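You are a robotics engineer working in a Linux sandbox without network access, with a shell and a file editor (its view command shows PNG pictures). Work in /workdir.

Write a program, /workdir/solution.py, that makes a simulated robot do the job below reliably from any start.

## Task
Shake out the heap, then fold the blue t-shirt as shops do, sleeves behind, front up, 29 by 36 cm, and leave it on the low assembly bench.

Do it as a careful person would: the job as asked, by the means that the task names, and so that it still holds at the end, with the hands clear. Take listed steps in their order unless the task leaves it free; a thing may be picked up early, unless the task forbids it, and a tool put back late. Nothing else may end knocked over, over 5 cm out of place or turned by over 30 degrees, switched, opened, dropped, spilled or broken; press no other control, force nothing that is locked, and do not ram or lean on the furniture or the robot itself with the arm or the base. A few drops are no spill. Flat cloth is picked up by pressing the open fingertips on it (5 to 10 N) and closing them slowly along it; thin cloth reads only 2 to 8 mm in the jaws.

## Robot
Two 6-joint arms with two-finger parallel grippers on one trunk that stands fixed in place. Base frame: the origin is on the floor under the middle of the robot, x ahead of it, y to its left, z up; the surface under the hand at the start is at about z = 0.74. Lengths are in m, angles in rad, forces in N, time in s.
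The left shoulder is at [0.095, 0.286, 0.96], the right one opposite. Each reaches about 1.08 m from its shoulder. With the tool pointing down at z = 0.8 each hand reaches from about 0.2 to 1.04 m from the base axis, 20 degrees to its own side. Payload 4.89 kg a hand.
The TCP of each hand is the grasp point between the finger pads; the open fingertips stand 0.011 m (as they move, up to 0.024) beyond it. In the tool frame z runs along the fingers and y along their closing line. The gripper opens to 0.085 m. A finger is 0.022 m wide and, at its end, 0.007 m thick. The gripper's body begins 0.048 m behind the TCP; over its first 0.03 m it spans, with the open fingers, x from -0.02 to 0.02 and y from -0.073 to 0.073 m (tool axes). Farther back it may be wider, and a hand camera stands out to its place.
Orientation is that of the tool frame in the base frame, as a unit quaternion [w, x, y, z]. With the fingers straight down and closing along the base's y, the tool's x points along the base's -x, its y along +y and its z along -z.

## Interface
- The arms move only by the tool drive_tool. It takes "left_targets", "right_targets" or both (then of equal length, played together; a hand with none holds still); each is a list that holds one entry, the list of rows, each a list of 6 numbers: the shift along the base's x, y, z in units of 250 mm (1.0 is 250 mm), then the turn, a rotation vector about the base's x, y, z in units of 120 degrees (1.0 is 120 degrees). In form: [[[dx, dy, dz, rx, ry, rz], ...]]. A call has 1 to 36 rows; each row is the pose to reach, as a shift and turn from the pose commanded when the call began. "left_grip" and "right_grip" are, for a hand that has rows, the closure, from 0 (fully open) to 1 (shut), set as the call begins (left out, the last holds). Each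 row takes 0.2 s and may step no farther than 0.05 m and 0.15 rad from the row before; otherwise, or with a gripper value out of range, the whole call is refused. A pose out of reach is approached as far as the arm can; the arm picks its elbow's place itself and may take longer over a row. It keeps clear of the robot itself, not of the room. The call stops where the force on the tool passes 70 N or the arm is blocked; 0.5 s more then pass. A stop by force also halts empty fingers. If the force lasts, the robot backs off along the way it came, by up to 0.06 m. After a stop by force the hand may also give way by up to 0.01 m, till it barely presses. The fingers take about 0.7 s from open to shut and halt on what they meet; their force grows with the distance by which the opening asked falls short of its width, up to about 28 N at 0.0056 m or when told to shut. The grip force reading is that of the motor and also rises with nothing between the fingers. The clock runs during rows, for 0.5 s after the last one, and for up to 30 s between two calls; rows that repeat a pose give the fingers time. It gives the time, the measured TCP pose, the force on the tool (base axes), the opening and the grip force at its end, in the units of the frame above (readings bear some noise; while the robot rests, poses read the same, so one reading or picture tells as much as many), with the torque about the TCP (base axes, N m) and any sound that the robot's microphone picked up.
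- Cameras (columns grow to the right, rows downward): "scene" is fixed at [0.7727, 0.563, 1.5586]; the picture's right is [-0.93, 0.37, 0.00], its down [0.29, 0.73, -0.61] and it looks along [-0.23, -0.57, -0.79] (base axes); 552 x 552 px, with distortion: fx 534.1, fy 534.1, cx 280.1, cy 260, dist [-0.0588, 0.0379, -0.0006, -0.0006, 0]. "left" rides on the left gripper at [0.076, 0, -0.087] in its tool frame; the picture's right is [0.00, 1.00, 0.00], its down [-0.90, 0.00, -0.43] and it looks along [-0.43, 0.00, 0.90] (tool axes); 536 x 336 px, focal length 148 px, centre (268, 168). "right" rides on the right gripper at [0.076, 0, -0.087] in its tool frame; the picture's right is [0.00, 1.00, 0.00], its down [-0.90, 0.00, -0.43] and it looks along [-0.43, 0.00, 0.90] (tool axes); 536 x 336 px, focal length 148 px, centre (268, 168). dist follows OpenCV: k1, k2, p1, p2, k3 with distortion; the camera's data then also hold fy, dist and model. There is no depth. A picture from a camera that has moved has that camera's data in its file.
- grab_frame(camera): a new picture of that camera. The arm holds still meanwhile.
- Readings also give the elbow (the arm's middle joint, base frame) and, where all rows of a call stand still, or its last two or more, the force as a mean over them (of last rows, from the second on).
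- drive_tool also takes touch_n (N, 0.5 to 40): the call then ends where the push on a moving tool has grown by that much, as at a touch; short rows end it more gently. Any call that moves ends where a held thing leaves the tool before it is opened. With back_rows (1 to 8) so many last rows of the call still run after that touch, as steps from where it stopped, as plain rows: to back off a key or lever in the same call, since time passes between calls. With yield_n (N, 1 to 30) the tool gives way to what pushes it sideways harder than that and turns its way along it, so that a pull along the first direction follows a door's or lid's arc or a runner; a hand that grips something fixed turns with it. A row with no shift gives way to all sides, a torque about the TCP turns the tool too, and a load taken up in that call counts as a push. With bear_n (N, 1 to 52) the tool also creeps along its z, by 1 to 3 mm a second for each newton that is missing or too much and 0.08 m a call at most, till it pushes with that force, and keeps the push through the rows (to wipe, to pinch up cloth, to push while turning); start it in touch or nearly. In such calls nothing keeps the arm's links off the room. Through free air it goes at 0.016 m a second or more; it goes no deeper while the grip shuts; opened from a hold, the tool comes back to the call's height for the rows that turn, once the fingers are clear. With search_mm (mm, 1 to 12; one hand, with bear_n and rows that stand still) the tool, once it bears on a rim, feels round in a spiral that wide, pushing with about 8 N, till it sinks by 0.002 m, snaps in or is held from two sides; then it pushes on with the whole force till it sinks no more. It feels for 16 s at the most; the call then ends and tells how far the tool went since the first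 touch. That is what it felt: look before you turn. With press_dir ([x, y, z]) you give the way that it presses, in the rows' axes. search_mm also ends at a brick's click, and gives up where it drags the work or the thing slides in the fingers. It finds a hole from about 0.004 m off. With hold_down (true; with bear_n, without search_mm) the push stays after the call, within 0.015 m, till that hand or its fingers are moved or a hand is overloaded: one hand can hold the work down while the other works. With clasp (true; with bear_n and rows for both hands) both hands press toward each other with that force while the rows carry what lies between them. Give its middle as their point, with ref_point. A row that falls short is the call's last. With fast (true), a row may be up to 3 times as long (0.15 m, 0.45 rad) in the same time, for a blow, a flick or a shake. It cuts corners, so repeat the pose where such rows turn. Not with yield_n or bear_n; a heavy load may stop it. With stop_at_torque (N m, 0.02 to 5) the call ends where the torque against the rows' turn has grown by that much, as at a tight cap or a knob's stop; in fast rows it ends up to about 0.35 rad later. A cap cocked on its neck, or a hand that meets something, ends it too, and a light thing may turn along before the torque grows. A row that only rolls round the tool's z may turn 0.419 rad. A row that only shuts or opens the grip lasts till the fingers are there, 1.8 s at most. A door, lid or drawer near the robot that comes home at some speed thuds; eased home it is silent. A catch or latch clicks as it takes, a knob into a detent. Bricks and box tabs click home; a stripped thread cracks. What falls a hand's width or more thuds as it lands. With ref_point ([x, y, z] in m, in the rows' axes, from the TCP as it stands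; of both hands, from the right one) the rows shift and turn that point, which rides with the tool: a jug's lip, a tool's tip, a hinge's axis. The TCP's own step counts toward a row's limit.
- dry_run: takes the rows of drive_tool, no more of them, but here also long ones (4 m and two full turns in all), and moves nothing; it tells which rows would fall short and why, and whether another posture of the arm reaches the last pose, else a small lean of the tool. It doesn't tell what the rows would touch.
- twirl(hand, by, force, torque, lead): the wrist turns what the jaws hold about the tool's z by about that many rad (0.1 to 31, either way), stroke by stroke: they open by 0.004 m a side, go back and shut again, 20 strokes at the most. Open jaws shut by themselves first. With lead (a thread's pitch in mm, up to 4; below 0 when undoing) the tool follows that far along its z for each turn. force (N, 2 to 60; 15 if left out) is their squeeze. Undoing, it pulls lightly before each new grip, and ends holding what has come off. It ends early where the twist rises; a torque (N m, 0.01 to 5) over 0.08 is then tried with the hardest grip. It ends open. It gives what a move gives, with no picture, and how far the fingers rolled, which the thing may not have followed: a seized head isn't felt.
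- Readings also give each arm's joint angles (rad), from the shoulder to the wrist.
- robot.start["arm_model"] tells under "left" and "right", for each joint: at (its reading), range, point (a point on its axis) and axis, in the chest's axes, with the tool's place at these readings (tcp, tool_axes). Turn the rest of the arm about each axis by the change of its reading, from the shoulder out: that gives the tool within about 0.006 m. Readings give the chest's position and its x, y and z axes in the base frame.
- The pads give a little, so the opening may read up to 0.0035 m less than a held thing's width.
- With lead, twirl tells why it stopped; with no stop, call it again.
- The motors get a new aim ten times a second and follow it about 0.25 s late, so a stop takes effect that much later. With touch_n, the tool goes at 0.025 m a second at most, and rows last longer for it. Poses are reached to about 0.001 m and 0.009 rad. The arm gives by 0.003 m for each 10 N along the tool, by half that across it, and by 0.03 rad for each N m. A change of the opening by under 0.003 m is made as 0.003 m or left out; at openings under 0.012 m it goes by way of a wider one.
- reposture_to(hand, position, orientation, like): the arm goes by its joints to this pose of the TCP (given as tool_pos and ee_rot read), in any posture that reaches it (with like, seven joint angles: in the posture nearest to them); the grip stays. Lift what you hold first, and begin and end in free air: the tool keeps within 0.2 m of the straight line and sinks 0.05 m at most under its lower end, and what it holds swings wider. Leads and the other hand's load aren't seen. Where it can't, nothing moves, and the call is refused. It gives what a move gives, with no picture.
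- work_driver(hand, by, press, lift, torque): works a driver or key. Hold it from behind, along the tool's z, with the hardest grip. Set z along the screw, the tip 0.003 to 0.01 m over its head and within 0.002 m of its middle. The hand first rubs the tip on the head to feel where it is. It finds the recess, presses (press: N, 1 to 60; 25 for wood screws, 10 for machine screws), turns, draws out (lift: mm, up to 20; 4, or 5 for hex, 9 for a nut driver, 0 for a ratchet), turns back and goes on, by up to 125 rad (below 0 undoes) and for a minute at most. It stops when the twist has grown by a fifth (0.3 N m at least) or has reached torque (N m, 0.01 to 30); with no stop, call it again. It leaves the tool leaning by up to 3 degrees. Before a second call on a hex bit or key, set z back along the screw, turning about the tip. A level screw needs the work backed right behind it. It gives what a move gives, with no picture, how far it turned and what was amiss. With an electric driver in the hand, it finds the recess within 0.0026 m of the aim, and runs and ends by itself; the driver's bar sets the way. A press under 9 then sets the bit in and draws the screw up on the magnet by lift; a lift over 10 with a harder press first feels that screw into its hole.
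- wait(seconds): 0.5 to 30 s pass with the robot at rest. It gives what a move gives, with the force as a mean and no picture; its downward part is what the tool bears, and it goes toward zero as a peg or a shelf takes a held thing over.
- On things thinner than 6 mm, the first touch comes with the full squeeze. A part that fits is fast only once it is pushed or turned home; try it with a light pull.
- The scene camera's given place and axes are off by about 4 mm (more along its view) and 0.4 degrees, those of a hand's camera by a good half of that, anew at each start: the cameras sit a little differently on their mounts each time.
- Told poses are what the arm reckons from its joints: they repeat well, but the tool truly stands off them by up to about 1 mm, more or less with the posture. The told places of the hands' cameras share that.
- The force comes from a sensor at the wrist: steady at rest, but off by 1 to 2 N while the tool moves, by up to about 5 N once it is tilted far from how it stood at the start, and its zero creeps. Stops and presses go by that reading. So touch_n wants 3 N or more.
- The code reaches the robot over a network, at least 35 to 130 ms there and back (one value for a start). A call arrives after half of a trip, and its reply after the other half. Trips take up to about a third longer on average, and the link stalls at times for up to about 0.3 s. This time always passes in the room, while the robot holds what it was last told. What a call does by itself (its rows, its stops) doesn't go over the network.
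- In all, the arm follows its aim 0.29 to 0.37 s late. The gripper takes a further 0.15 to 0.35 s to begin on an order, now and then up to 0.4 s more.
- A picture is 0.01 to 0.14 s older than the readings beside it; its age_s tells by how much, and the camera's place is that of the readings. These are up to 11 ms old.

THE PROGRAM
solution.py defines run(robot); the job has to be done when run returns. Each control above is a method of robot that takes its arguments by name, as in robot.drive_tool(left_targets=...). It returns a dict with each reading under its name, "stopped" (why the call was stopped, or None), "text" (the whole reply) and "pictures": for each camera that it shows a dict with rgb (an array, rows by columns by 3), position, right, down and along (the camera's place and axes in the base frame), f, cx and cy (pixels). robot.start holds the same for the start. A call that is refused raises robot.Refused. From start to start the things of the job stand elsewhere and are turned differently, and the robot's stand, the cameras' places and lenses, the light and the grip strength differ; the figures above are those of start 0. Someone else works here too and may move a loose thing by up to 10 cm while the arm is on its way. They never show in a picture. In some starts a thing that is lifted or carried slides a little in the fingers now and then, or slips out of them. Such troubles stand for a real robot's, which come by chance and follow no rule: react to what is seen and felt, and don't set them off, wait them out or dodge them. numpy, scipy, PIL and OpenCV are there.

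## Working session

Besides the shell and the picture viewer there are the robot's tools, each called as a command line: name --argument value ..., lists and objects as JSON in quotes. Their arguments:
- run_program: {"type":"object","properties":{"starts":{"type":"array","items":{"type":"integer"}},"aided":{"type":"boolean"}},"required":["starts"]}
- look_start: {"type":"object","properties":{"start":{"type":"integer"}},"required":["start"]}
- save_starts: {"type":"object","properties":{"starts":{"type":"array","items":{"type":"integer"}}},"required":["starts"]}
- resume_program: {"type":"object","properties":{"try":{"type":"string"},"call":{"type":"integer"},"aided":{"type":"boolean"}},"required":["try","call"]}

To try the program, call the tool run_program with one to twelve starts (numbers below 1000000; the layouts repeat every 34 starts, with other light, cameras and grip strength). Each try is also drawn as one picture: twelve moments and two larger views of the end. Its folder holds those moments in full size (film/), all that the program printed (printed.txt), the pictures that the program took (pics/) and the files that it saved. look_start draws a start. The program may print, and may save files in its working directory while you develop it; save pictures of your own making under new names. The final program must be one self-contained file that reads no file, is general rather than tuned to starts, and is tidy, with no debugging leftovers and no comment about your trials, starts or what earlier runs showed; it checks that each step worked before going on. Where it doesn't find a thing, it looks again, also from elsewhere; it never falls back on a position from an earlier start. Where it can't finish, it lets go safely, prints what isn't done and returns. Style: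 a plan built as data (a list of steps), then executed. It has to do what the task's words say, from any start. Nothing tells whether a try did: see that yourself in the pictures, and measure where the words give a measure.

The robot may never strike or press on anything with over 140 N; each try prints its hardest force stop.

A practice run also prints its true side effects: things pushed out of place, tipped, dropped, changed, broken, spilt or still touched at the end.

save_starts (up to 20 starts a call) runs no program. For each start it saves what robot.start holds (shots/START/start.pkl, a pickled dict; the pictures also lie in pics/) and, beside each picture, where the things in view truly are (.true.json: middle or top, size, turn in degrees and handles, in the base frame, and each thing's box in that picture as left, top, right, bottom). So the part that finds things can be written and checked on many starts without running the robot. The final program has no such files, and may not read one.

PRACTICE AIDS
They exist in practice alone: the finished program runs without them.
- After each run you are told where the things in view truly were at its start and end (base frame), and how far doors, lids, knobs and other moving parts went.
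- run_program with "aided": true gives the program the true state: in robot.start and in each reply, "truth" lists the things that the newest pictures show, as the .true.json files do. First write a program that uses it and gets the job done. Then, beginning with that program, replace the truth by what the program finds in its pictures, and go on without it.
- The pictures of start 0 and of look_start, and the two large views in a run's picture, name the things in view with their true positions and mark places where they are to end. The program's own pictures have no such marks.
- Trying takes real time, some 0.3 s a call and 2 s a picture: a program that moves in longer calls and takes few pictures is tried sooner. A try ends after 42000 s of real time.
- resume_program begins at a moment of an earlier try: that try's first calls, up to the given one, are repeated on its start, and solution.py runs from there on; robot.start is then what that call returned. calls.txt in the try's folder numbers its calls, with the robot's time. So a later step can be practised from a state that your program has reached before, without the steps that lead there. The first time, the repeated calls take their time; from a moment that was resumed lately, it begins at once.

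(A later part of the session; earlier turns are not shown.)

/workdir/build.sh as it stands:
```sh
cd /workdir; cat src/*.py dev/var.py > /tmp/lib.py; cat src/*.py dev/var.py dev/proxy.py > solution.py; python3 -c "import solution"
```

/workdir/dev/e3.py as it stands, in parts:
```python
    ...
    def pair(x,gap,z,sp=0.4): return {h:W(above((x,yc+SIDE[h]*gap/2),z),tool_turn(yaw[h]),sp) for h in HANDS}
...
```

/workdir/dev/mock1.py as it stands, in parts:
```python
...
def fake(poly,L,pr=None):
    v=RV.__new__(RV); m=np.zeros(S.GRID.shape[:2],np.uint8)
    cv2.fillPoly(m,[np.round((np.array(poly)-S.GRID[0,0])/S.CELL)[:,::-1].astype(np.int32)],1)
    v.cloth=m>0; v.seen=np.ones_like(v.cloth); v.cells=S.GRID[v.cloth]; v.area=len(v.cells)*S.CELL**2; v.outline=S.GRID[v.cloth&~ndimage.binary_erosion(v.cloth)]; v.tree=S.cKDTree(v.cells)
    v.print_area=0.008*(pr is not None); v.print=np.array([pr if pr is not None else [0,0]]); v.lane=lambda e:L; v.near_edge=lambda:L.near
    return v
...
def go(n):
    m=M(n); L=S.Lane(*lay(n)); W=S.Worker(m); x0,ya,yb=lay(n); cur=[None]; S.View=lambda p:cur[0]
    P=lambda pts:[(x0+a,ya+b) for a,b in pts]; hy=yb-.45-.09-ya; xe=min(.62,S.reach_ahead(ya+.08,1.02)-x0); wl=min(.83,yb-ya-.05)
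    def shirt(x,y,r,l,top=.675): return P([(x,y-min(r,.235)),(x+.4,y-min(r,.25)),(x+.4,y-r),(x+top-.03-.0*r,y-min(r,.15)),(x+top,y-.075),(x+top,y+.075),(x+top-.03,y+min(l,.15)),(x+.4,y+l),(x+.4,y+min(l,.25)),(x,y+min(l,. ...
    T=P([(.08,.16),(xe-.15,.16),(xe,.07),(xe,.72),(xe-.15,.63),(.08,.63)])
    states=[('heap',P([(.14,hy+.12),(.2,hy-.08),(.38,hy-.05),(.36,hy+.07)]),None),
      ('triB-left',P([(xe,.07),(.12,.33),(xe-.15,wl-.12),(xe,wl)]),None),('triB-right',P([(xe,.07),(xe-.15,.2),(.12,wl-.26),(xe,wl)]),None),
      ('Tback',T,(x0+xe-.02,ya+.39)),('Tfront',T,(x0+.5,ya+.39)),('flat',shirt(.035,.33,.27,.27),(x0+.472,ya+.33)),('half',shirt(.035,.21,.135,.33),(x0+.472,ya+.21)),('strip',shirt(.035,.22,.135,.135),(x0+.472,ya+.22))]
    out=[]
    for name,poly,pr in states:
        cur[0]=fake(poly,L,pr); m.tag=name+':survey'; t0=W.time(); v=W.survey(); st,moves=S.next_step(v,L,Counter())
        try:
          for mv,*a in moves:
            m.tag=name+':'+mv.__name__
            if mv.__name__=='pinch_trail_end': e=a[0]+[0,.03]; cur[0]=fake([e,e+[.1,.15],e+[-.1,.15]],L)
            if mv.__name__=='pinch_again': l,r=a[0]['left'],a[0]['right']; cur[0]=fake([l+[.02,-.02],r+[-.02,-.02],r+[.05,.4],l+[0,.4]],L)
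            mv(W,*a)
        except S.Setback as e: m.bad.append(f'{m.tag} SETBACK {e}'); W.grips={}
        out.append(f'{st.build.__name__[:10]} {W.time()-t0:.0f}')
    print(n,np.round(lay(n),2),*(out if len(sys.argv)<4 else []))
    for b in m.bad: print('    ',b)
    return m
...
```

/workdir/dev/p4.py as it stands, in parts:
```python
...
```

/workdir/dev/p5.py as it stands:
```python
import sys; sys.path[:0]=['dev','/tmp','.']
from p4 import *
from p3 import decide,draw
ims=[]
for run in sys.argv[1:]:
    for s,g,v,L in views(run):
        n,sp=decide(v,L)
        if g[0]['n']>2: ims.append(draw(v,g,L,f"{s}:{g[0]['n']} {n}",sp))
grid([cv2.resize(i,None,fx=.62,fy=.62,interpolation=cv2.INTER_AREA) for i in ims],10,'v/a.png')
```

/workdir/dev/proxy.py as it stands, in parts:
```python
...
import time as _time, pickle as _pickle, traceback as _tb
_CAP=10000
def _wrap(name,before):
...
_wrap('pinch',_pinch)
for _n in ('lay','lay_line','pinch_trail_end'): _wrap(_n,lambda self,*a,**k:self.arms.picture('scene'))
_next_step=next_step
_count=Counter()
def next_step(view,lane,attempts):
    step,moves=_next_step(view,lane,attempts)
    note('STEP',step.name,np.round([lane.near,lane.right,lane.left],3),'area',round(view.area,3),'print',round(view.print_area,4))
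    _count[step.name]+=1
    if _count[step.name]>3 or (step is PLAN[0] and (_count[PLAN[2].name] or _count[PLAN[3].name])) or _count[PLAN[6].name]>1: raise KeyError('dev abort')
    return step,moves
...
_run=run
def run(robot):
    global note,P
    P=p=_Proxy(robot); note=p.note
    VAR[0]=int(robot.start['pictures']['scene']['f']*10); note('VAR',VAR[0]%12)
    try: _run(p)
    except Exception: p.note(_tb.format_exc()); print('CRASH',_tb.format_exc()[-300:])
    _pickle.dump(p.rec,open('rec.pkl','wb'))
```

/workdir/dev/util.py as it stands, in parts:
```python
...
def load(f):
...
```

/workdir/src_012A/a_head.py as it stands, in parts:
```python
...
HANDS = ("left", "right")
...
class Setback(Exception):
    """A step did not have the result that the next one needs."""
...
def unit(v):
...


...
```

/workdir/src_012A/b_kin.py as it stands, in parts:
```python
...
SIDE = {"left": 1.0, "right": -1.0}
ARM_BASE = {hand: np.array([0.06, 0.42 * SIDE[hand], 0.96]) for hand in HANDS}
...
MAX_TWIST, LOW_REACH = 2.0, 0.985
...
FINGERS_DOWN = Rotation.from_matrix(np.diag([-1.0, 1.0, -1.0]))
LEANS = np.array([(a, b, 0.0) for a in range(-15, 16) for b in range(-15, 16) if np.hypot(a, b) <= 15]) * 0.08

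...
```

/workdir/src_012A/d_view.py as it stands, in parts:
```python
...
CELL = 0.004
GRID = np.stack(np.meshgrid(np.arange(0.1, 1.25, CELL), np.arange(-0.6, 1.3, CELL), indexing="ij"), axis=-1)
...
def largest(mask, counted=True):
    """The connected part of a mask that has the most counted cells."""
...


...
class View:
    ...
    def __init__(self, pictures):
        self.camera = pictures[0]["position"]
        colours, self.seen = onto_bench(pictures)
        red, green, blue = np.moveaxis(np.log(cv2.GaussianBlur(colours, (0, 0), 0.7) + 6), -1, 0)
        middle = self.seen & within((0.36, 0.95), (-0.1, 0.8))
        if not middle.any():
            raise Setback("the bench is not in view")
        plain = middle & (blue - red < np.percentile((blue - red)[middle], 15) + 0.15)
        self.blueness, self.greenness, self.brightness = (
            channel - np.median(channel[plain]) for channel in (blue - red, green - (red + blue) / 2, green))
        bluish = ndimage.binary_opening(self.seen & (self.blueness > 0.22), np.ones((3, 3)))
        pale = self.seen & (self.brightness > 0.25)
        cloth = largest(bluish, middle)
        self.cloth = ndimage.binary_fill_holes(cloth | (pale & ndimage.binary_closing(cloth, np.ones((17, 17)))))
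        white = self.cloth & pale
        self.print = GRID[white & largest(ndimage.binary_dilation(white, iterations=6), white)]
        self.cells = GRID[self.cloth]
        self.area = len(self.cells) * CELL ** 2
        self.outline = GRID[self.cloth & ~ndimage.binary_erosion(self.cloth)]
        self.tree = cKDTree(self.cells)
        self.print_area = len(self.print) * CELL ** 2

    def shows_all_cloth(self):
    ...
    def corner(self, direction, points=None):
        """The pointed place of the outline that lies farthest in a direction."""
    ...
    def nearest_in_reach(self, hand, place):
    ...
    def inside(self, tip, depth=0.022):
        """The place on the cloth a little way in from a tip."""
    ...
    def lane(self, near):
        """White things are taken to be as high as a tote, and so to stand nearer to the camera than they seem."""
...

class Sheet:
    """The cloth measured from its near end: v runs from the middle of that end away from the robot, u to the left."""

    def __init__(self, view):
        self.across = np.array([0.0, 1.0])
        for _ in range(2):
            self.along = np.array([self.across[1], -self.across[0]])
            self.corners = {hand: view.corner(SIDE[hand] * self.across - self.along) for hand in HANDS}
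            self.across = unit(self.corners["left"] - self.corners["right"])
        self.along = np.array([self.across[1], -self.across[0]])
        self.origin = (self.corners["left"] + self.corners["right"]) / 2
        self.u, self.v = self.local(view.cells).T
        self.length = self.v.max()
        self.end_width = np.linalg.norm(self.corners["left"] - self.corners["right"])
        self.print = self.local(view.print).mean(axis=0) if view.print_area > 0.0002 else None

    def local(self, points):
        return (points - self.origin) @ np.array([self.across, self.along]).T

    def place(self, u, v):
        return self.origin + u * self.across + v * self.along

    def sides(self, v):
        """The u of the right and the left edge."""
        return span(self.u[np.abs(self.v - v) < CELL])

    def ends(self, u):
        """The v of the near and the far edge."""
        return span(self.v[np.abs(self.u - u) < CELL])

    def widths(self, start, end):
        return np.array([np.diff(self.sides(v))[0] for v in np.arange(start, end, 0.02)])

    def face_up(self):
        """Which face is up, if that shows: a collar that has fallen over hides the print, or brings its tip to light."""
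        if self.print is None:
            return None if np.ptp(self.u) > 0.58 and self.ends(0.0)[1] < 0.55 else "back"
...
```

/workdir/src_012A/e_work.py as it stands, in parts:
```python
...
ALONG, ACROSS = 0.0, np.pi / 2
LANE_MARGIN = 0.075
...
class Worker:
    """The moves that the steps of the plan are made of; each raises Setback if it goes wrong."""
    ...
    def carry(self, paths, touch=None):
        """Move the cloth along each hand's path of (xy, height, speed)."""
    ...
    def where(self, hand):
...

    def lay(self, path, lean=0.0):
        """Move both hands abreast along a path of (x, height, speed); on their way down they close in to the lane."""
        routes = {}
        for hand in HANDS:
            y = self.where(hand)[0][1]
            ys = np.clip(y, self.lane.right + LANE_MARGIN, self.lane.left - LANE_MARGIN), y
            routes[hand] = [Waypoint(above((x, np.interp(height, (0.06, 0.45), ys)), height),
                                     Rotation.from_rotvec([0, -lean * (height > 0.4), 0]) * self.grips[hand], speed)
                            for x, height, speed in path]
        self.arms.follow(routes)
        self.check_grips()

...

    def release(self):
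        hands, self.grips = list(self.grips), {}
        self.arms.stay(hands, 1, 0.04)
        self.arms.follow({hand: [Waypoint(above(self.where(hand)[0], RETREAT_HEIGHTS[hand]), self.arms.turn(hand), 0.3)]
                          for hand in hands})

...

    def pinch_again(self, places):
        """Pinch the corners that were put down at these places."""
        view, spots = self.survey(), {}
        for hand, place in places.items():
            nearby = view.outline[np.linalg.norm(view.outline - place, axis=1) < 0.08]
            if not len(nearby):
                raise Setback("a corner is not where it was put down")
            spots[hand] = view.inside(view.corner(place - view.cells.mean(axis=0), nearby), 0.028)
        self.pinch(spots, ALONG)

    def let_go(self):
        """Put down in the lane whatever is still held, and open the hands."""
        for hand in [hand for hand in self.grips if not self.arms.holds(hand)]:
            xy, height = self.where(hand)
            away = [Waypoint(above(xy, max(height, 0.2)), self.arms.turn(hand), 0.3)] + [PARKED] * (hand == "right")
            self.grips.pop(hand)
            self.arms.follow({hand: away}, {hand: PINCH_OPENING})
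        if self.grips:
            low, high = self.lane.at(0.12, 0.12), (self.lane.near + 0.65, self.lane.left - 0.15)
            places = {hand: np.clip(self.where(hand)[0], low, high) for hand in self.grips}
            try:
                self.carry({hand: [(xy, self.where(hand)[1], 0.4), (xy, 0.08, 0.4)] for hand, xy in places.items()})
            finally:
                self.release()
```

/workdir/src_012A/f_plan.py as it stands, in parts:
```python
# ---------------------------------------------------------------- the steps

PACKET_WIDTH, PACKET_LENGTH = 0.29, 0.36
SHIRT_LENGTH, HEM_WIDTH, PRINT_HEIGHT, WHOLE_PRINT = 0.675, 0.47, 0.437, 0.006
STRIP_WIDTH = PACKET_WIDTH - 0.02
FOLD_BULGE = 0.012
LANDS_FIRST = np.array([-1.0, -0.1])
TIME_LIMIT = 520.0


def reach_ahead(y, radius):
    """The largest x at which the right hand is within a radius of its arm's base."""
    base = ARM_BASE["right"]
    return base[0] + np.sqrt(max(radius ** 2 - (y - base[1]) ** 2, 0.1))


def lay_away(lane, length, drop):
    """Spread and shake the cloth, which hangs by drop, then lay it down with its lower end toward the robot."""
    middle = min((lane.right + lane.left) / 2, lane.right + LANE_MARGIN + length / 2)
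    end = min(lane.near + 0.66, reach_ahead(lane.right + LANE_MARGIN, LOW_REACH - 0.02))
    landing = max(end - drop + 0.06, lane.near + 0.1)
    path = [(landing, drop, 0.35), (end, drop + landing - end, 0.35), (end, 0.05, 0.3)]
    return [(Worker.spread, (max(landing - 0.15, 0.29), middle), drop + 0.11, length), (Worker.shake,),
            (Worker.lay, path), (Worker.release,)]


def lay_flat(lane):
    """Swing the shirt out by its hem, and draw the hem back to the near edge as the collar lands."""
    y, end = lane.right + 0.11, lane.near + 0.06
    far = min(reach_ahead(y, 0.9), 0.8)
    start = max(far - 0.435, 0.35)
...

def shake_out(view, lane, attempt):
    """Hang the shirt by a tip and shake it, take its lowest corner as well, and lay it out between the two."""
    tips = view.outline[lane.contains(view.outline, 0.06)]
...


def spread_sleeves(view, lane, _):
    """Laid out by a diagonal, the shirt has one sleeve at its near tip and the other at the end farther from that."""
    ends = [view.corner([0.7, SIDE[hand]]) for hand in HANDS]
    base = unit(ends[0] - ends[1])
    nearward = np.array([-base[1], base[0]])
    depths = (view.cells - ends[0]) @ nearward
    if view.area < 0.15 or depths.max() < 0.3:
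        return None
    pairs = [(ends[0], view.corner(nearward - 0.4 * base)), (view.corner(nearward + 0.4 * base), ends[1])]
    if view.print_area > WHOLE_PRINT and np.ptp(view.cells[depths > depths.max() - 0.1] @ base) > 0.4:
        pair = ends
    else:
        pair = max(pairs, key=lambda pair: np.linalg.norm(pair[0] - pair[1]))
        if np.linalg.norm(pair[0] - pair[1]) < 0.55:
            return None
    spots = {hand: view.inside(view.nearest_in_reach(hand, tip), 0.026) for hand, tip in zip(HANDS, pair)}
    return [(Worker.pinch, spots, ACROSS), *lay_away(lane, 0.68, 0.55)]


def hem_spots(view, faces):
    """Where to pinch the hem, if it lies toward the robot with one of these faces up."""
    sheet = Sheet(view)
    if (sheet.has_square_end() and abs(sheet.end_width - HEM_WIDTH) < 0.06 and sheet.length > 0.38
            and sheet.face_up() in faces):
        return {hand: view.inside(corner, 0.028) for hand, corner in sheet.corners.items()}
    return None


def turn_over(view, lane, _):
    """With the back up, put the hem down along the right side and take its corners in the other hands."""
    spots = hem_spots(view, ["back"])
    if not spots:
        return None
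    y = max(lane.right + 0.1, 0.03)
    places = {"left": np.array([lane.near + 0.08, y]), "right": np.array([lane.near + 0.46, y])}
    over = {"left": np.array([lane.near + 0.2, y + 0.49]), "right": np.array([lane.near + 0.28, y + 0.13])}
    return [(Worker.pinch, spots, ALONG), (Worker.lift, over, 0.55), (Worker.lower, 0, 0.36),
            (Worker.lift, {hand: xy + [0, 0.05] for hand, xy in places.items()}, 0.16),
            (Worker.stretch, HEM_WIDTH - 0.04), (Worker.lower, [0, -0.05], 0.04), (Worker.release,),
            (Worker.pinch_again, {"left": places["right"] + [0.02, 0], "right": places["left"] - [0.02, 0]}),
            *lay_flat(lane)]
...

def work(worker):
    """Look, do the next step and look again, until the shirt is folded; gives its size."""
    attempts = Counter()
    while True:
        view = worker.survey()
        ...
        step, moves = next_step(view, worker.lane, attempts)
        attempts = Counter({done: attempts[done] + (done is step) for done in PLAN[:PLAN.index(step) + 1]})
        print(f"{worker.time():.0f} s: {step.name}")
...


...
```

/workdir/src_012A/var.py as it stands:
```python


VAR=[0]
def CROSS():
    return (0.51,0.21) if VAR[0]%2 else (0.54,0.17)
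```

View /workdir/v/a.png

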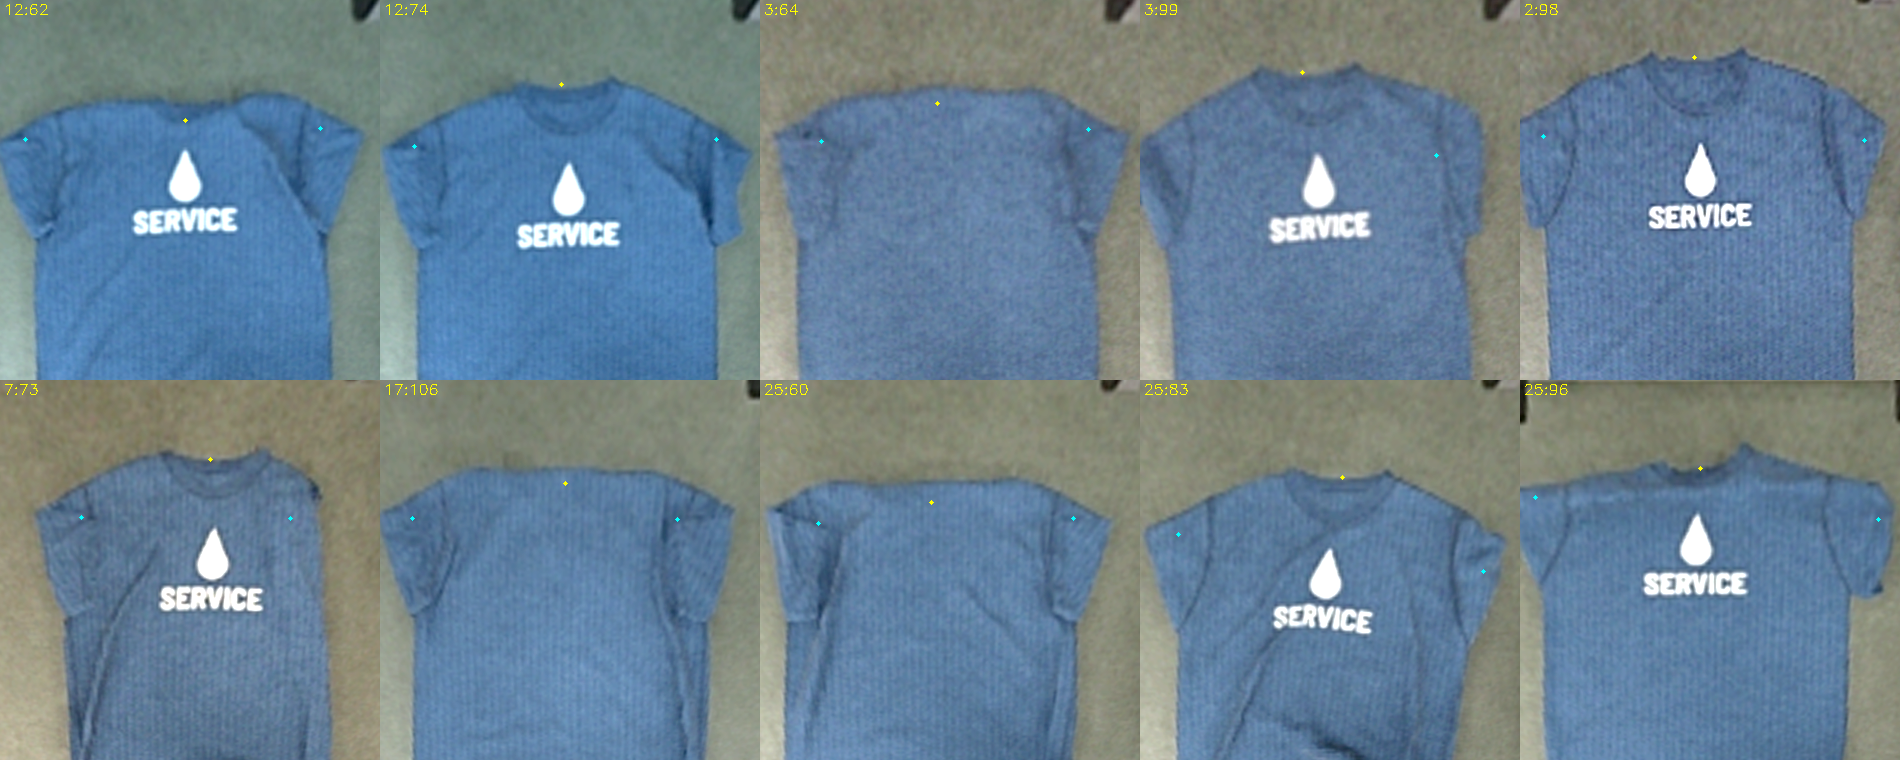

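```bash
cd /workdir; python3 - <<'E'
def sub(f,a,b):
    s=open(f).read(); assert s.count(a)==1,(f,a,s.count(a)); open(f,'w').write(s.replace(a,b))
D,W,P='src/d_view.py','src/e_work.py','src/f_plan.py'
s=open(D).read()
s=s[:s.index('class Sheet')]+'''class Sheet:
    """The cloth measured from an origin: u runs to the left, v away from the robot or, with way -1, toward it."""

    def __init__(self, view, origin, across=(0.0, 1.0), way=1):
        self.origin, self.across = np.asarray(origin), unit(across)
        self.along = way * np.array([self.across[1], -self.across[0]])
        self.u, self.v = self.local(view.cells).T
        self.length = self.v.max()

    def local(self, points):
        return (points - self.origin) @ np.array([self.across, self.along]).T

    def place(self, u, v):
        return self.origin + u * self.across + v * self.along

    def sides(self, vs):
        """At each v, the u of the right and the left edge."""
        return np.array([span(self.u[np.abs(self.v - v) < CELL]) for v in vs]).T

    def first_edge(self, us):
        """At each u, the v where the cloth begins."""
        return np.array([span(self.v[np.abs(self.u - u) < CELL])[0] for u in us])


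def span(values):
    return (values.min() - CELL / 4, values.max() + CELL / 4) if len(values) else (np.nan, np.nan)


'''
s=s.replace('''        self.print = GRID[white & largest(ndimage.binary_dilation(white, iterations=6), white)]
''','''        white &= largest(ndimage.binary_dilation(white, iterations=6), white)
        self.print = GRID[white].mean(axis=0) if white.sum() * CELL ** 2 > 0.005 else None
''').replace("        self.print_area = len(self.print) * CELL ** 2\n","")
open(D,'w').write(s)
s=open(W).read()
a=s.index('    def lay(self'); b=s.index('    def release')
s=s[:a]+'''    def lay(self, path):
        """Move both hands abreast along a path of (x, height, speed); on their way down they close in to the lane."""
        paths = {}
        for hand in HANDS:
            y = self.where(hand)[0][1]
            ys = np.clip(y, self.lane.right + LANE_MARGIN, self.lane.left - LANE_MARGIN), y
            paths[hand] = [((x, np.interp(height, (0.06, 0.45), ys)), height, speed) for x, height, speed in path]
        self.carry(paths)

'''+s[b:]
a=s.index('    def pinch_again'); b=s.index('    def let_go')
s=s[:a]+s[b:]
open(W,'w').write(s)
s=open(P).read()
shake=s[s.index('def shake_out'):s.index('def spread_sleeves')]
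tail=s[s.index('def work(worker)'):]
open(P,'w').write('''# ---------------------------------------------------------------- the steps

PACKET_WIDTH, PACKET_LENGTH, TOLERANCE = 0.29, 0.36, 0.03
HEM_WIDTH, PRINT_DEPTH = 0.47, 0.238
FOLD_BULGE = 0.015
LANDS_FIRST = np.array([-1.0, -0.1])
TIME_LIMIT = 520.0


def reach_ahead(y, radius):
    """The largest x at which the right hand is within a radius of its arm's base."""
    base = ARM_BASE["right"]
    return base[0] + np.sqrt(max(radius ** 2 - (y - base[1]) ** 2, 0.1))


def far_end(lane, y):
    return min(lane.near + 0.66, reach_ahead(y, LOW_REACH - 0.02))


def lay_away(lane, length, drop):
    """Spread and shake the cloth, which hangs by drop, then lay it down with its lower end toward the robot."""
    middle = min((lane.right + lane.left) / 2, lane.right + LANE_MARGIN + length / 2)
    end = far_end(lane, lane.right + LANE_MARGIN)
    landing = max(end - drop + 0.06, lane.near + 0.1)
    path = [(landing, drop, 0.35), (end, drop + landing - end, 0.35), (end, 0.05, 0.3)]
    return [(Worker.spread, (max(landing - 0.15, 0.29), middle), drop + 0.11, length), (Worker.shake,),
            (Worker.lay, path), (Worker.release,)]


'''+shake+'''def spread_sleeves(view, lane, _):
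    """Laid out by a diagonal, the shirt has one sleeve at its near tip and the other at the end farther from that."""
    ends = [view.corner([0.7, SIDE[hand]]) for hand in HANDS]
    base = unit(ends[0] - ends[1])
    nearward = np.array([-base[1], base[0]])
    tips = max((ends[0], view.corner(nearward - 0.4 * base)), (view.corner(nearward + 0.4 * base), ends[1]),
               key=lambda pair: np.linalg.norm(pair[0] - pair[1]))
    if view.area < 0.15 or np.max((view.cells - ends[0]) @ nearward) < 0.3 or np.linalg.norm(tips[0] - tips[1]) < 0.55:
        return None
    spots = {hand: view.inside(view.nearest_in_reach(hand, tip), 0.026) for hand, tip in zip(HANDS, tips)}
    return [(Worker.pinch, spots, ACROSS), *lay_away(lane, 0.68, 0.55)]


def hem_corners(view):
    """The near corners, if the near end is a straight edge as wide as the hem, between parallel sides."""
    across = np.array([0.0, 1.0])
    for _ in range(2):
        left, right = (view.corner(SIDE[hand] * across + [-across[1], across[0]]) for hand in HANDS)
        across = unit(left - right)
    sheet, width = Sheet(view, (left + right) / 2, across), np.linalg.norm(left - right)
    sags = sheet.first_edge(np.linspace(-0.4, 0.4, 9) * width)
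    flare = np.ptp(sheet.sides(np.arange(0.05, 0.26, 0.02)), axis=0) - width
    found = (across[1] > 0.9 and abs(width - HEM_WIDTH) < 0.06 and sheet.length > 0.38
             and np.all(np.abs(sags) < 0.04) and np.all((flare > -0.07) & (flare < 0.1)))
    return found and (left, right)


def spread_shoulders(view, lane, _):
    """Hang the shirt by its hem, so that the collar falls open, and lay it down with the collar toward the robot."""
    corners = hem_corners(view)
    if not corners:
        return None
    spots = {hand: view.inside(corner, 0.028) for hand, corner in zip(HANDS, corners)}
    y, landing = lane.right + 0.11, max(lane.near + 0.05, 0.34)
    end = far_end(lane, y)
    path = [(landing, 0.69, 0.3), (landing + 0.23, 0.53, 0.3), (end, 0.76 + landing - end, 0.35), (end + 0.02, 0.05, 0.3)]
    return [(Worker.pinch, spots, ALONG), (Worker.spread, (landing - 0.03, y + 0.22), 0.72, HEM_WIDTH - 0.03),
            (Worker.lay, path), (Worker.release,)]


def fold_in_half(view, lane, _):
    """Hang the shirt by its shoulders, lay the hem half down on its front, and lay the chest back over it."""
    sheet = Sheet(view, (view.cells[:, 0].min(), 0.0))
    right, left = sheet.sides(np.arange(0.29, 0.35, 0.02))
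    middle = np.mean([right, left]) if view.print is None else view.print[1]
    us = middle + np.array([HOLD(), -HOLD()])
    vs = sheet.first_edge(us)
    if not (np.all(np.abs(left - right - HEM_WIDTH) < 0.11) and np.all(vs < 0.11)):
        return None
    spots = {hand: sheet.place(u, v + 0.02) for hand, u, v in zip(HANDS, us, vs)}
    y = lane.right + 0.32
    way, landing = 1, lane.near + 0.13
    if view.print is None:
        way, landing = -1, min(lane.near + 0.45, reach_ahead(y - HOLD(), 0.93))
    chest = PACKET_LENGTH - 0.065
    turn = landing + way * (0.66 - chest)
    path = [(landing, 0.66, 0.25), (turn, chest + 0.024, 0.3), (turn - way * 0.03, chest + 0.024, 0.1),
            (turn - way * (chest + 0.02), 0.04, 0.25), (turn - way * (chest + 0.03), 0.035, 0.1)]
    return [(Worker.pinch, spots, ALONG), (Worker.spread, (landing - way * 0.03, y), 0.69, 2 * HOLD() + 0.03),
            (Worker.lay, path), (Worker.release,)]


def folded_sheet(view):
    """The shirt measured from its cross fold, right below the print, if it lies folded in half with the front up."""
    if view.print is None:
        return None
    sheet = Sheet(view, view.print)
    way = 1 if sheet.length > -sheet.v.min() else -1
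    sheet, us = Sheet(view, view.print, way=way), np.linspace(-0.1, 0.1, 11)
    for _ in range(2):
        vs = sheet.first_edge(us)
        if np.isnan(vs).any():
            return None
        slope, _ = np.polyfit(us, vs, 1)
        sheet = Sheet(view, view.print, sheet.across + slope * sheet.along, way)
    sheet = Sheet(view, sheet.place(0.0, np.mean(sheet.first_edge(us))), sheet.across, way)
    return sheet if abs(sheet.length - PACKET_LENGTH) < LENTOL and np.ptp(vs) < 0.03 and sheet.across[1] > 0.9 else None


def fold_under(sheet, side, u, drag):
    """Lift the shirt by a lengthwise line, so that the part beyond it hangs, and lay the line down over that part."""
    spots = sorted((sheet.place(u, v) for v in (0.035, 0.26)), key=lambda spot: -spot[0])
    out = SIDE[side] * sheet.across
    path = ((-0.02, 0.08, 0.25), (drag - 0.18, 0.22, 0.25), (drag - 0.12, 0.1, 0.25), (drag - 0.055, 0.045, 0.2),
            (drag, 0.036, 0.15))
    return [(Worker.pinch, dict(zip(HANDS, spots)), ACROSS),
            (Worker.carry, {hand: [(spot + shift * out, height, speed) for shift, height, speed in path]
                            for hand, spot in zip(HANDS, spots)}), (Worker.release,)]


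def fold_right(view, lane, _):
    """Fold the right side and its sleeve under; while the left side lies open, a pull to the right smooths them."""
    sheet = folded_sheet(view)
    if not sheet or -sheet.u.min() < PACKET_WIDTH / 2 + TOLERANCE:
        return None
    u = FOLD_BULGE - PACKET_WIDTH / 2
    room = sheet.place(u, PACKET_LENGTH / 2)[1] - lane.right - 0.085
    return fold_under(sheet, "right", u, np.clip(room, 0.015, 0.12 if sheet.u.max() > 0.22 else 0.015))


def fold_left(view, lane, _):
    """Fold the left side and its sleeve under, at the packet's width from the right edge."""
    sheet = folded_sheet(view)
    if not sheet or -sheet.u.min() >= PACKET_WIDTH / 2 + TOLERANCE or np.ptp(sheet.u) < PACKET_WIDTH + TOLERANCE:
        return None
    right = np.mean(sheet.sides(np.arange(0.04, 0.28, 0.02))[0])
    return fold_under(sheet, "left", right + PACKET_WIDTH - FOLD_BULGE - 0.005, 0.015)


def packet_size(view):
    """The width and length of the folded shirt, or None if it is not a square packet with the print on top."""
    sheet = folded_sheet(view)
    if not sheet:
        return None
    width, length = np.ptp(sheet.u), np.ptp(sheet.v)
    neat = (abs(width - PACKET_WIDTH) < TOLERANCE and view.area > 0.8 * width * length
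            and abs(sheet.u.min() + sheet.u.max()) < 0.08)
    return (width, length) if neat else None


@dataclass(frozen=True)
class Step:
    """build(view, lane, attempt) gives the step's moves if the shirt lies ready for it."""
    name: str
    build: Callable
    attempts: int
    follows: Callable = None


PLAN = [
    Step("shake out the heap", shake_out, 12),
    Step("spread the sleeves", spread_sleeves, 4, follows=shake_out),
    Step("spread the shoulders", spread_shoulders, 2, follows=shake_out),
    Step("fold the hem half behind", fold_in_half, 2, follows=spread_shoulders),
    Step("fold the right side behind", fold_right, 3, follows=fold_in_half),
    Step("fold the left side behind", fold_left, 3, follows=fold_in_half),
]


# ---------------------------------------------------------------- running the plan

def next_step(view, lane, attempts):
    """The latest step of the plan that the shirt lies ready for, with its moves."""
    for step in reversed(PLAN):
        due = attempts[step.build] < step.attempts and (not step.follows or attempts[step.follows])
        moves = due and step.build(view, lane, attempts[step.build])
        if moves:
            return step, moves
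    raise Setback("no step of the plan fits how the shirt lies")


'''+tail.replace("Counter({done: attempts[done] + (done is step) for done in PLAN[:PLAN.index(step) + 1]})","Counter({done.build: attempts[done.build] + (done is step) for done in PLAN[:PLAN.index(step) + 1]})").replace("    attempts = Counter()\n","    attempts = Counter(BEGUN)\n"))
open('dev/var.py','w').write('''

VAR=[0]; BEGUN={}; LENTOL=0.07
def HOLD():
    return 0.17
''')
s=open('dev/proxy.py').read()
s=s.replace("round(view.print_area,4)","view.print").replace("('lay','lay_line','pinch_trail_end')","('lay',)")
s=s.replace("if _count[step.name]>3 or (step is PLAN[0] and (_count[PLAN[2].name] or _count[PLAN[3].name])) or _count[PLAN[6].name]>1: raise","if _count[step.name]>3 or (PLAN.index(step)<3 and _count[PLAN[3].name]): raise")
s=s.replace("    try: _run(p)","    if robot.start['time_s']>1: BEGUN.update({s.build:1 for s in PLAN[:RESUME_AT]})\n    try: _run(p)").replace("_CAP=10000","_CAP=12000; RESUME_AT=2")
open('dev/proxy.py','w').write(s)
s=open('dev/mock1.py').read()
s=s.replace("v.print_area=0.008*(pr is not None); v.print=np.array([pr if pr is not None else [0,0]])","v.print=None if pr is None else np.array(pr)")
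a=s.index("      ('Tback'"); b=s.index("    out=[]")
s=s[:a]+'''      ('T',T,None),('colF',col,(x0+.35,ya+.33)),('colB',col,None),
      ('halfN',half(.46,-1,.32,.28,.28),(x0+.34,ya+.32)),('rightN',half(.46,-1,.22,.145,.28),(x0+.34,ya+.22)),
      ('halfF',half(.08,1,.32,.28,.28),(x0+.2,ya+.32)),('rightF',half(.08,1,.22,.145,.28),(x0+.2,ya+.22))]
    lev=dict(heap=0,T=2,colF=3,colB=3,halfN=4,rightN=5,halfF=4,rightF=5)
'''+s[b:]
s=s.replace("    states=[","""    col=P([(.11,.255),(.18,.06),(.36,.08),(.6,.09),(.6,.57),(.36,.58),(.18,.6),(.11,.405)])
    def half(x,w,y,r,l): return P([(x,y-min(r,.245)),(x+w*.08,y-r),(x+w*.3,y-r),(x+w*.36,y-.075),(x+w*.36,y+.075),(x+w*.3,y+l),(x+w*.08,y+l),(x,y+min(l,.245))])
    states=[""")
s=s.replace("S.next_step(v,L,Counter())","S.next_step(v,L,Counter({q.build:1 for q in S.PLAN[:lev.get(name,1)]}))")
s=s.replace("            if mv.__name__=='pinch_again'","            if 0")
open('dev/mock1.py','w').write(s)
E
sh build.sh; python3 dev/mock1.py 12 3; python3 dev/mock1.py 29 30 10 20 26 32 0 17 27
```

```text
12 [0.24 0.05 0.83] shake_out 32 spread_sle 19 spread_sle 19 spread_sho 15 fold_in_ha 18 fold_in_ha 18 fold_right 12 fold_left 12 fold_right 12 fold_left 12
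3 [ 0.24 -0.04  0.83] shake_out 32 spread_sle 19 spread_sle 19 spread_sho 17 fold_in_ha 18 fold_in_ha 18 fold_right 12 fold_left 12 fold_right 12 fold_left 12
cpu 4.7132978439331055
29 [0.34 0.11 0.93]
     colB:spread row11/12 c=0.214 cr=0.000 l[0.72 0.6  0.69]X r[0.72 0.27 0.69]X
     colB:spread row0/1 c=0.248 cr=0.000 l[0.72 0.62 0.69]X r[0.72 0.25 0.69]X
     colB:spread row0/1 c=0.238 cr=0.000 l[0.72 0.61 0.69]X r[0.72 0.26 0.69]X
     colB:lay row1/26 c=0.252 cr=0.000 l[0.71 0.61 0.68]X r[0.71 0.26 0.68]X
30 [0.24 0.15 0.88]
     T:spread row9/13 c=0.008 cr=0.000 l[0.32 0.71 0.6 ] r[0.32 0.29 0.59]
     colB:spread row9/12 c=0.172 cr=0.000 l[0.65 0.64 0.64]X r[0.65 0.31 0.64]X
     colB:spread row0/1 c=0.238 cr=0.000 l[0.67 0.66 0.69]X r[0.67 0.29 0.69]X
     colB:spread row0/1 c=0.228 cr=0.000 l[0.67 0.65 0.69]X r[0.67 0.29 0.69]X
     colB:lay row1/26 c=0.212 cr=0.000 l[0.67 0.65 0.68]X r[0.67 0.29 0.68]X
10 [0.24 0.12 0.93]
     T:spread row7/10 c=0.024 cr=0.000 l[0.32 0.68 0.59] r[0.32 0.25 0.57]
     colB:spread row11/12 c=0.212 cr=0.000 l[0.71 0.61 0.69]X r[0.71 0.28 0.69]X
     colB:spread row0/1 c=0.247 cr=0.000 l[0.71 0.63 0.69]X r[0.71 0.26 0.69]X
     colB:spread row0/1 c=0.236 cr=0.000 l[0.71 0.62 0.69]X r[0.71 0.26 0.69]X
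     colB:lay row1/26 c=0.248 cr=0.000 l[0.71 0.62 0.68]X r[0.71 0.26 0.68]X
20 [0.34 0.04 0.83]
     colB:spread row11/12 c=0.222 cr=0.000 l[0.79 0.53 0.69]X r[0.79 0.2  0.69]X
     colB:spread row0/1 c=0.262 cr=0.000 l[0.79 0.55 0.69]X r[0.79 0.18 0.69]X
     colB:spread row0/1 c=0.250 cr=0.000 l[0.79 0.54 0.69]X r[0.79 0.18 0.69]X
     colB:lay row0/26 c=0.261 cr=0.000 l[0.79 0.54 0.69]X r[0.79 0.18 0.69]X
26 [0.29 0.07 0.83]
     colB:spread row11/12 c=0.222 cr=0.000 l[0.77 0.55 0.69]X r[0.77 0.22 0.69]X
     colB:spread row0/2 c=0.241 cr=0.000 l[0.77 0.56 0.69]X r[0.77 0.21 0.69]X
     colB:spread row0/1 c=0.248 cr=0.000 l[0.77 0.57 0.69]X r[0.77 0.21 0.69]X
     colB:lay row0/26 c=0.264 cr=0.000 l[0.76 0.57 0.69]X r[0.76 0.21 0.69]X
32 [ 0.29 -0.14  0.73]
0 [ 0.24 -0.11  0.73]
17 [ 0.29 -0.05  0.73]
27 [0.24 0.08 0.88]
cpu 4.367839097976685
```

```bash
cd /workdir; sed -i 's/for a in range(-15, 16) for b in range(-15, 16) if np.hypot(a, b) <= 15\]) \* 0.08/for a in range(-18, 19) for b in range(-18, 19) if np.hypot(a, b) <= 18]) * 0.08/' src/b_kin.py; sed -i 's/max(lane.near + 0.05, 0.34)/max(lane.near + 0.05, 0.34, lane.right + 0.24)/; s/reach_ahead(y - HOLD(), 0.93)/reach_ahead(y - HOLD(), 0.92)/' src/f_plan.py; sh build.sh;  python3 dev/mock1.py 29 30 10 20 26 32 0 17 27 24 1 4; V=1 python3 dev/mock1.py 12 | grep -E "^[0-9.]+ (T|col|half|right)" | cut -c1-330
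```

```text
29 [0.34 0.11 0.93]
30 [0.24 0.15 0.88]
10 [0.24 0.12 0.93]
20 [0.34 0.04 0.83]
26 [0.29 0.07 0.83]
32 [ 0.29 -0.14  0.73]
0 [ 0.24 -0.11  0.73]
17 [ 0.29 -0.05  0.73]
27 [0.24 0.08 0.88]
24 [0.24 0.07 0.83]
1 [ 0.29 -0.03  0.73]
4 [ 0.29 -0.06  0.78]
cpu 5.012196779251099
71.2 T:survey {'left': '0.0 0.0 0.0 0.0 0.0', 'right': '0.2 0.2 0.1 0.1 0.0'}
72.9 T:pinch {'left': '0.0 0.1 0.1 0.1 0.2 0.1 0.0 0.0 0.0', 'right': '0.1 0.2 0.3 0.4 0.5 0.4 0.3 0.2 0.2'}
75.4 T:pinch {'left': '0.0 0.0 0.0', 'right': '0.2 0.2 0.2'}
76.7 T:pinch {'left': '0.0', 'right': '0.2'}
77.6 T:spread {'left': '0.1 0.1 0.2 0.1 0.1 0.1 0.2 0.2 0.0', 'right': '0.3 0.4 0.5 0.4 0.3 0.4 0.3 0.4 0.5'}
80.1 T:lay {'left': '0.0 0.0 0.0 0.0 0.0 0.0 0.0 0.0 0.0 0.0 0.0 0.0 0.0 0.0 0.0 0.0', 'right': '0.4 0.4 0.4 0.3 0.3 0.3 0.3 0.3 0.4 0.4 0.4 0.5 0.4 0.4 0.4 0.3'}
84.0 T:release {'left': '0.0', 'right': '0.3'}
84.9 T:release {'left': '0.0 0.0 0.0', 'right': '0.4 0.4 0.4'}
86.2 colF:survey {'left': '0.0 0.0 0.0 0.0 0.0 0.0', 'right': '0.3 0.3 0.2 0.1 0.1 0.0'}
88.1 colF:pinch {'left': '0.0 0.0 0.0 0.0 0.0 0.0 0.0 0.0 0.0', 'right': '0.0 0.0 0.0 0.0 0.0 0.0 0.0 0.0 0.0'}
90.6 colF:pinch {'left': '0.0 0.0 0.0', 'right': '0.0 0.0 0.0'}
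91.9 colF:pinch {'left': '0.0', 'right': '0.0'}
92.8 colF:spread {'left': '0.0 0.0 0.0 0.0 0.0 0.0 0.0 0.0 0.0', 'right': '0.0 0.0 0.0 0.1 0.2 0.2 0.3 0.4 0.5'}
95.3 colF:spread {'left': '0.0', 'right': '0.4'}
96.2 colF:spread {'left': '0.0', 'right': '0.4'}
97.1 colF:lay {'left': '0.0 0.0 0.0 0.0 0.0 0.0 0.0 0.0 0.0 0.0 0.0 0.0 0.0 0.0 0.0 0.0 0.0 0.0 0.0 0.0 0.0', 'right': '0.4 0.3 0.3 0.3 0.3 0.3 0.3 0.3 0.3 0.3 0.3 0.2 0.2 0.2 0.1 0.1 0.1 0.1 0.0 0.0 0.0'}
102.0 colF:release {'left': '0.0', 'right': '0.0'}
102.9 colF:release {'left': '0.0 0.0 0.0', 'right': '0.0 0.0 0.0'}
104.2 colB:survey {'left': '0.0 0.0 0.0 0.0 0.0', 'right': '0.0 0.0 0.0 0.0 0.0'}
105.9 colB:pinch {'left': '0.0 0.0 0.0 0.0 0.0 0.0 0.0 0.0 0.0', 'right': '0.0 0.0 0.0 0.0 0.0 0.0 0.0 0.0 0.0'}
108.4 colB:pinch {'left': '0.0 0.0 0.0', 'right': '0.0 0.0 0.0'}
109.7 colB:pinch {'left': '0.0', 'right': '0.0'}
110.6 colB:spread {'left': '0.0 0.0 0.0 0.1 0.1 0.2 0.2 0.3 0.3 0.4', 'right': '0.0 0.0 0.0 0.2 0.3 0.5 0.6 0.8 1.0 1.1'}
113.3 colB:spread {'left': '0.4', 'right': '1.1'}
114.2 colB:spread {'left': '0.4', 'right': '1.1'}
115.1 colB:lay {'left': '0.3 0.2 0.2 0.2 0.1 0.1 0.1 0.1 0.0 0.0 0.0 0.0 0.0 0.0 0.0 0.0 0.0 0.0 0.0 0.0 0.0', 'right': '0.9 0.8 0.7 0.6 0.5 0.4 0.3 0.2 0.1 0.1 0.0 0.0 0.0 0.0 0.0 0.0 0.0 0.0 0.0 0.0 0.0'}
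120.0 colB:release {'left': '0.0', 'right': '0.0'}
120.9 colB:release {'left': '0.0 0.0 0.0', 'right': '0.0 0.0 0.0'}
122.2 halfN:survey {'left': '0.0 0.0 0.0 0.0 0.0', 'right': '0.0 0.0 0.0 0.0 0.0'}
123.9 halfN:pinch {'left': '0.0 0.0 0.1 0.1 0.1 0.1 0.1 0.1 0.1', 'right': '0.0 0.0 0.1 0.1 0.1 0.1 0.1 0.1 0.1'}
126.4 halfN:pinch {'left': '0.1 0.1 0.1', 'right': '0.1 0.1 0.1'}
127.7 halfN:pinch {'left': '0.1', 'right': '0.1'}
128.6 halfN:carry {'left': '0.1 0.1 0.1 0.1 0.1 0.1 0.1 0.1 0.1 0.1 0.1 0.1 0.1 0.1', 'right': '0.1 0.1 0.1 0.1 0.1 0.1 0.1 0.1 0.1 0.1 0.1 0.1 0.1 0.1'}
132.1 halfN:release {'left': '0.1', 'right': '0.1'}
133.0 halfN:release {'left': '0.1 0.1 0.1', 'right': '0.1 0.1 0.1'}
134.3 rightN:survey {'left': '0.1 0.1 0.0 0.0', 'right': '0.1 0.1 0.0 0.0'}
135.8 rightN:pinch {'left': '0.0 0.0 0.1 0.1 0.1 0.1 0.1 0.1 0.1 0.1', 'right': '0.0 0.1 0.1 0.1 0.2 0.2 0.2 0.2 0.2 0.2'}
138.5 rightN:pinch {'left': '0.1 0.1 0.1', 'right': '0.2 0.2 0.2'}
139.8 rightN:pinch {'left': '0.1', 'right': '0.2'}
140.7 rightN:carry {'left': '0.1 0.1 0.1 0.1 0.1 0.1 0.1 0.1 0.1 0.1 0.1 0.1 0.1 0.1 0.1', 'right': '0.2 0.2 0.2 0.2 0.2 0.1 0.1 0.1 0.2 0.2 0.2 0.2 0.2 0.2 0.3'}
144.4 rightN:release {'left': '0.1', 'right': '0.3'}
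145.3 rightN:release {'left': '0.1 0.0 0.0', 'right': '0.3 0.3 0.3'}
146.6 halfF:survey {'left': '0.0 0.0 0.0 0.0 0.0 0.0', 'right': '0.2 0.2 0.1 0.1 0.0 0.0'}
148.5 halfF:pinch {'left': '0.0 0.0 0.1 0.1 0.1 0.1 0.1 0.1 0.1', 'right': '0.0 0.0 0.1 0.1 0.1 0.1 0.1 0.1 0.1'}
151.0 halfF:pinch {'left': '0.1 0.1 0.1', 'right': '0.1 0.1 0.1'}
152.3 halfF:pinch {'left': '0.1', 'right': '0.1'}
153.2 halfF:carry {'left': '0.1 0.1 0.1 0.1 0.1 0.1 0.1 0.1 0.1 0.1 0.1 0.1 0.1 0.1', 'right': '0.1 0.1 0.1 0.1 0.1 0.1 0.1 0.1 0.1 0.1 0.1 0.1 0.1 0.1'}
156.7 halfF:release {'left': '0.1', 'right': '0.1'}
157.6 halfF:release {'left': '0.1 0.1 0.1', 'right': '0.1 0.1 0.1'}
158.9 rightF:survey {'left': '0.1 0.1 0.0 0.0', 'right': '0.1 0.1 0.0 0.0'}
160.4 rightF:pinch {'left': '0.1 0.1 0.2 0.2 0.3 0.3 0.3 0.3 0.3 0.3', 'right': '0.0 0.0 0.1 0.1 0.1 0.1 0.1 0.1 0.1 0.1'}
163.1 rightF:pinch {'left': '0.3 0.3 0.3', 'right': '0.1 0.1 0.1'}
164.4 rightF:pinch {'left': '0.3', 'right': '0.1'}
165.3 rightF:carry {'left': '0.3 0.3 0.3 0.3 0.3 0.3 0.3 0.3 0.3 0.3 0.3 0.3 0.3 0.3 0.3', 'right': '0.1 0.1 0.1 0.1 0.1 0.1 0.1 0.1 0.1 0.1 0.1 0.1 0.1 0.1 0.1'}
169.0 rightF:release {'left': '0.3', 'right': '0.1'}
169.9 rightF:release {'left': '0.3 0.3 0.3', 'right': '0.1 0.1 0.1'}
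```

```bash
cd /workdir; cat > dev/var.py <<'E'


VAR=[0]; BEGUN={}; LENTOL=0.07
def HOLD():
    return (0.15,0.17,0.19)[VAR[0]%3]
E
sh build.sh; python3 - <<'E'
import pickle
for s in (3,12,29,30,21,1,14,26,9,5,16,19):
    print(s,int(pickle.load(open(f'shots/{s}/start.pkl','rb'))['pictures']['scene']['f']*10)%3,end='; ')
E
python3 dev/p5.py 011_start{12,17}
```

```text
3 2; 12 2; 29 2; 30 1; 21 0; 1 0; 14 2; 26 2; 9 0; 5 0; 16 1; 19 2; 
```

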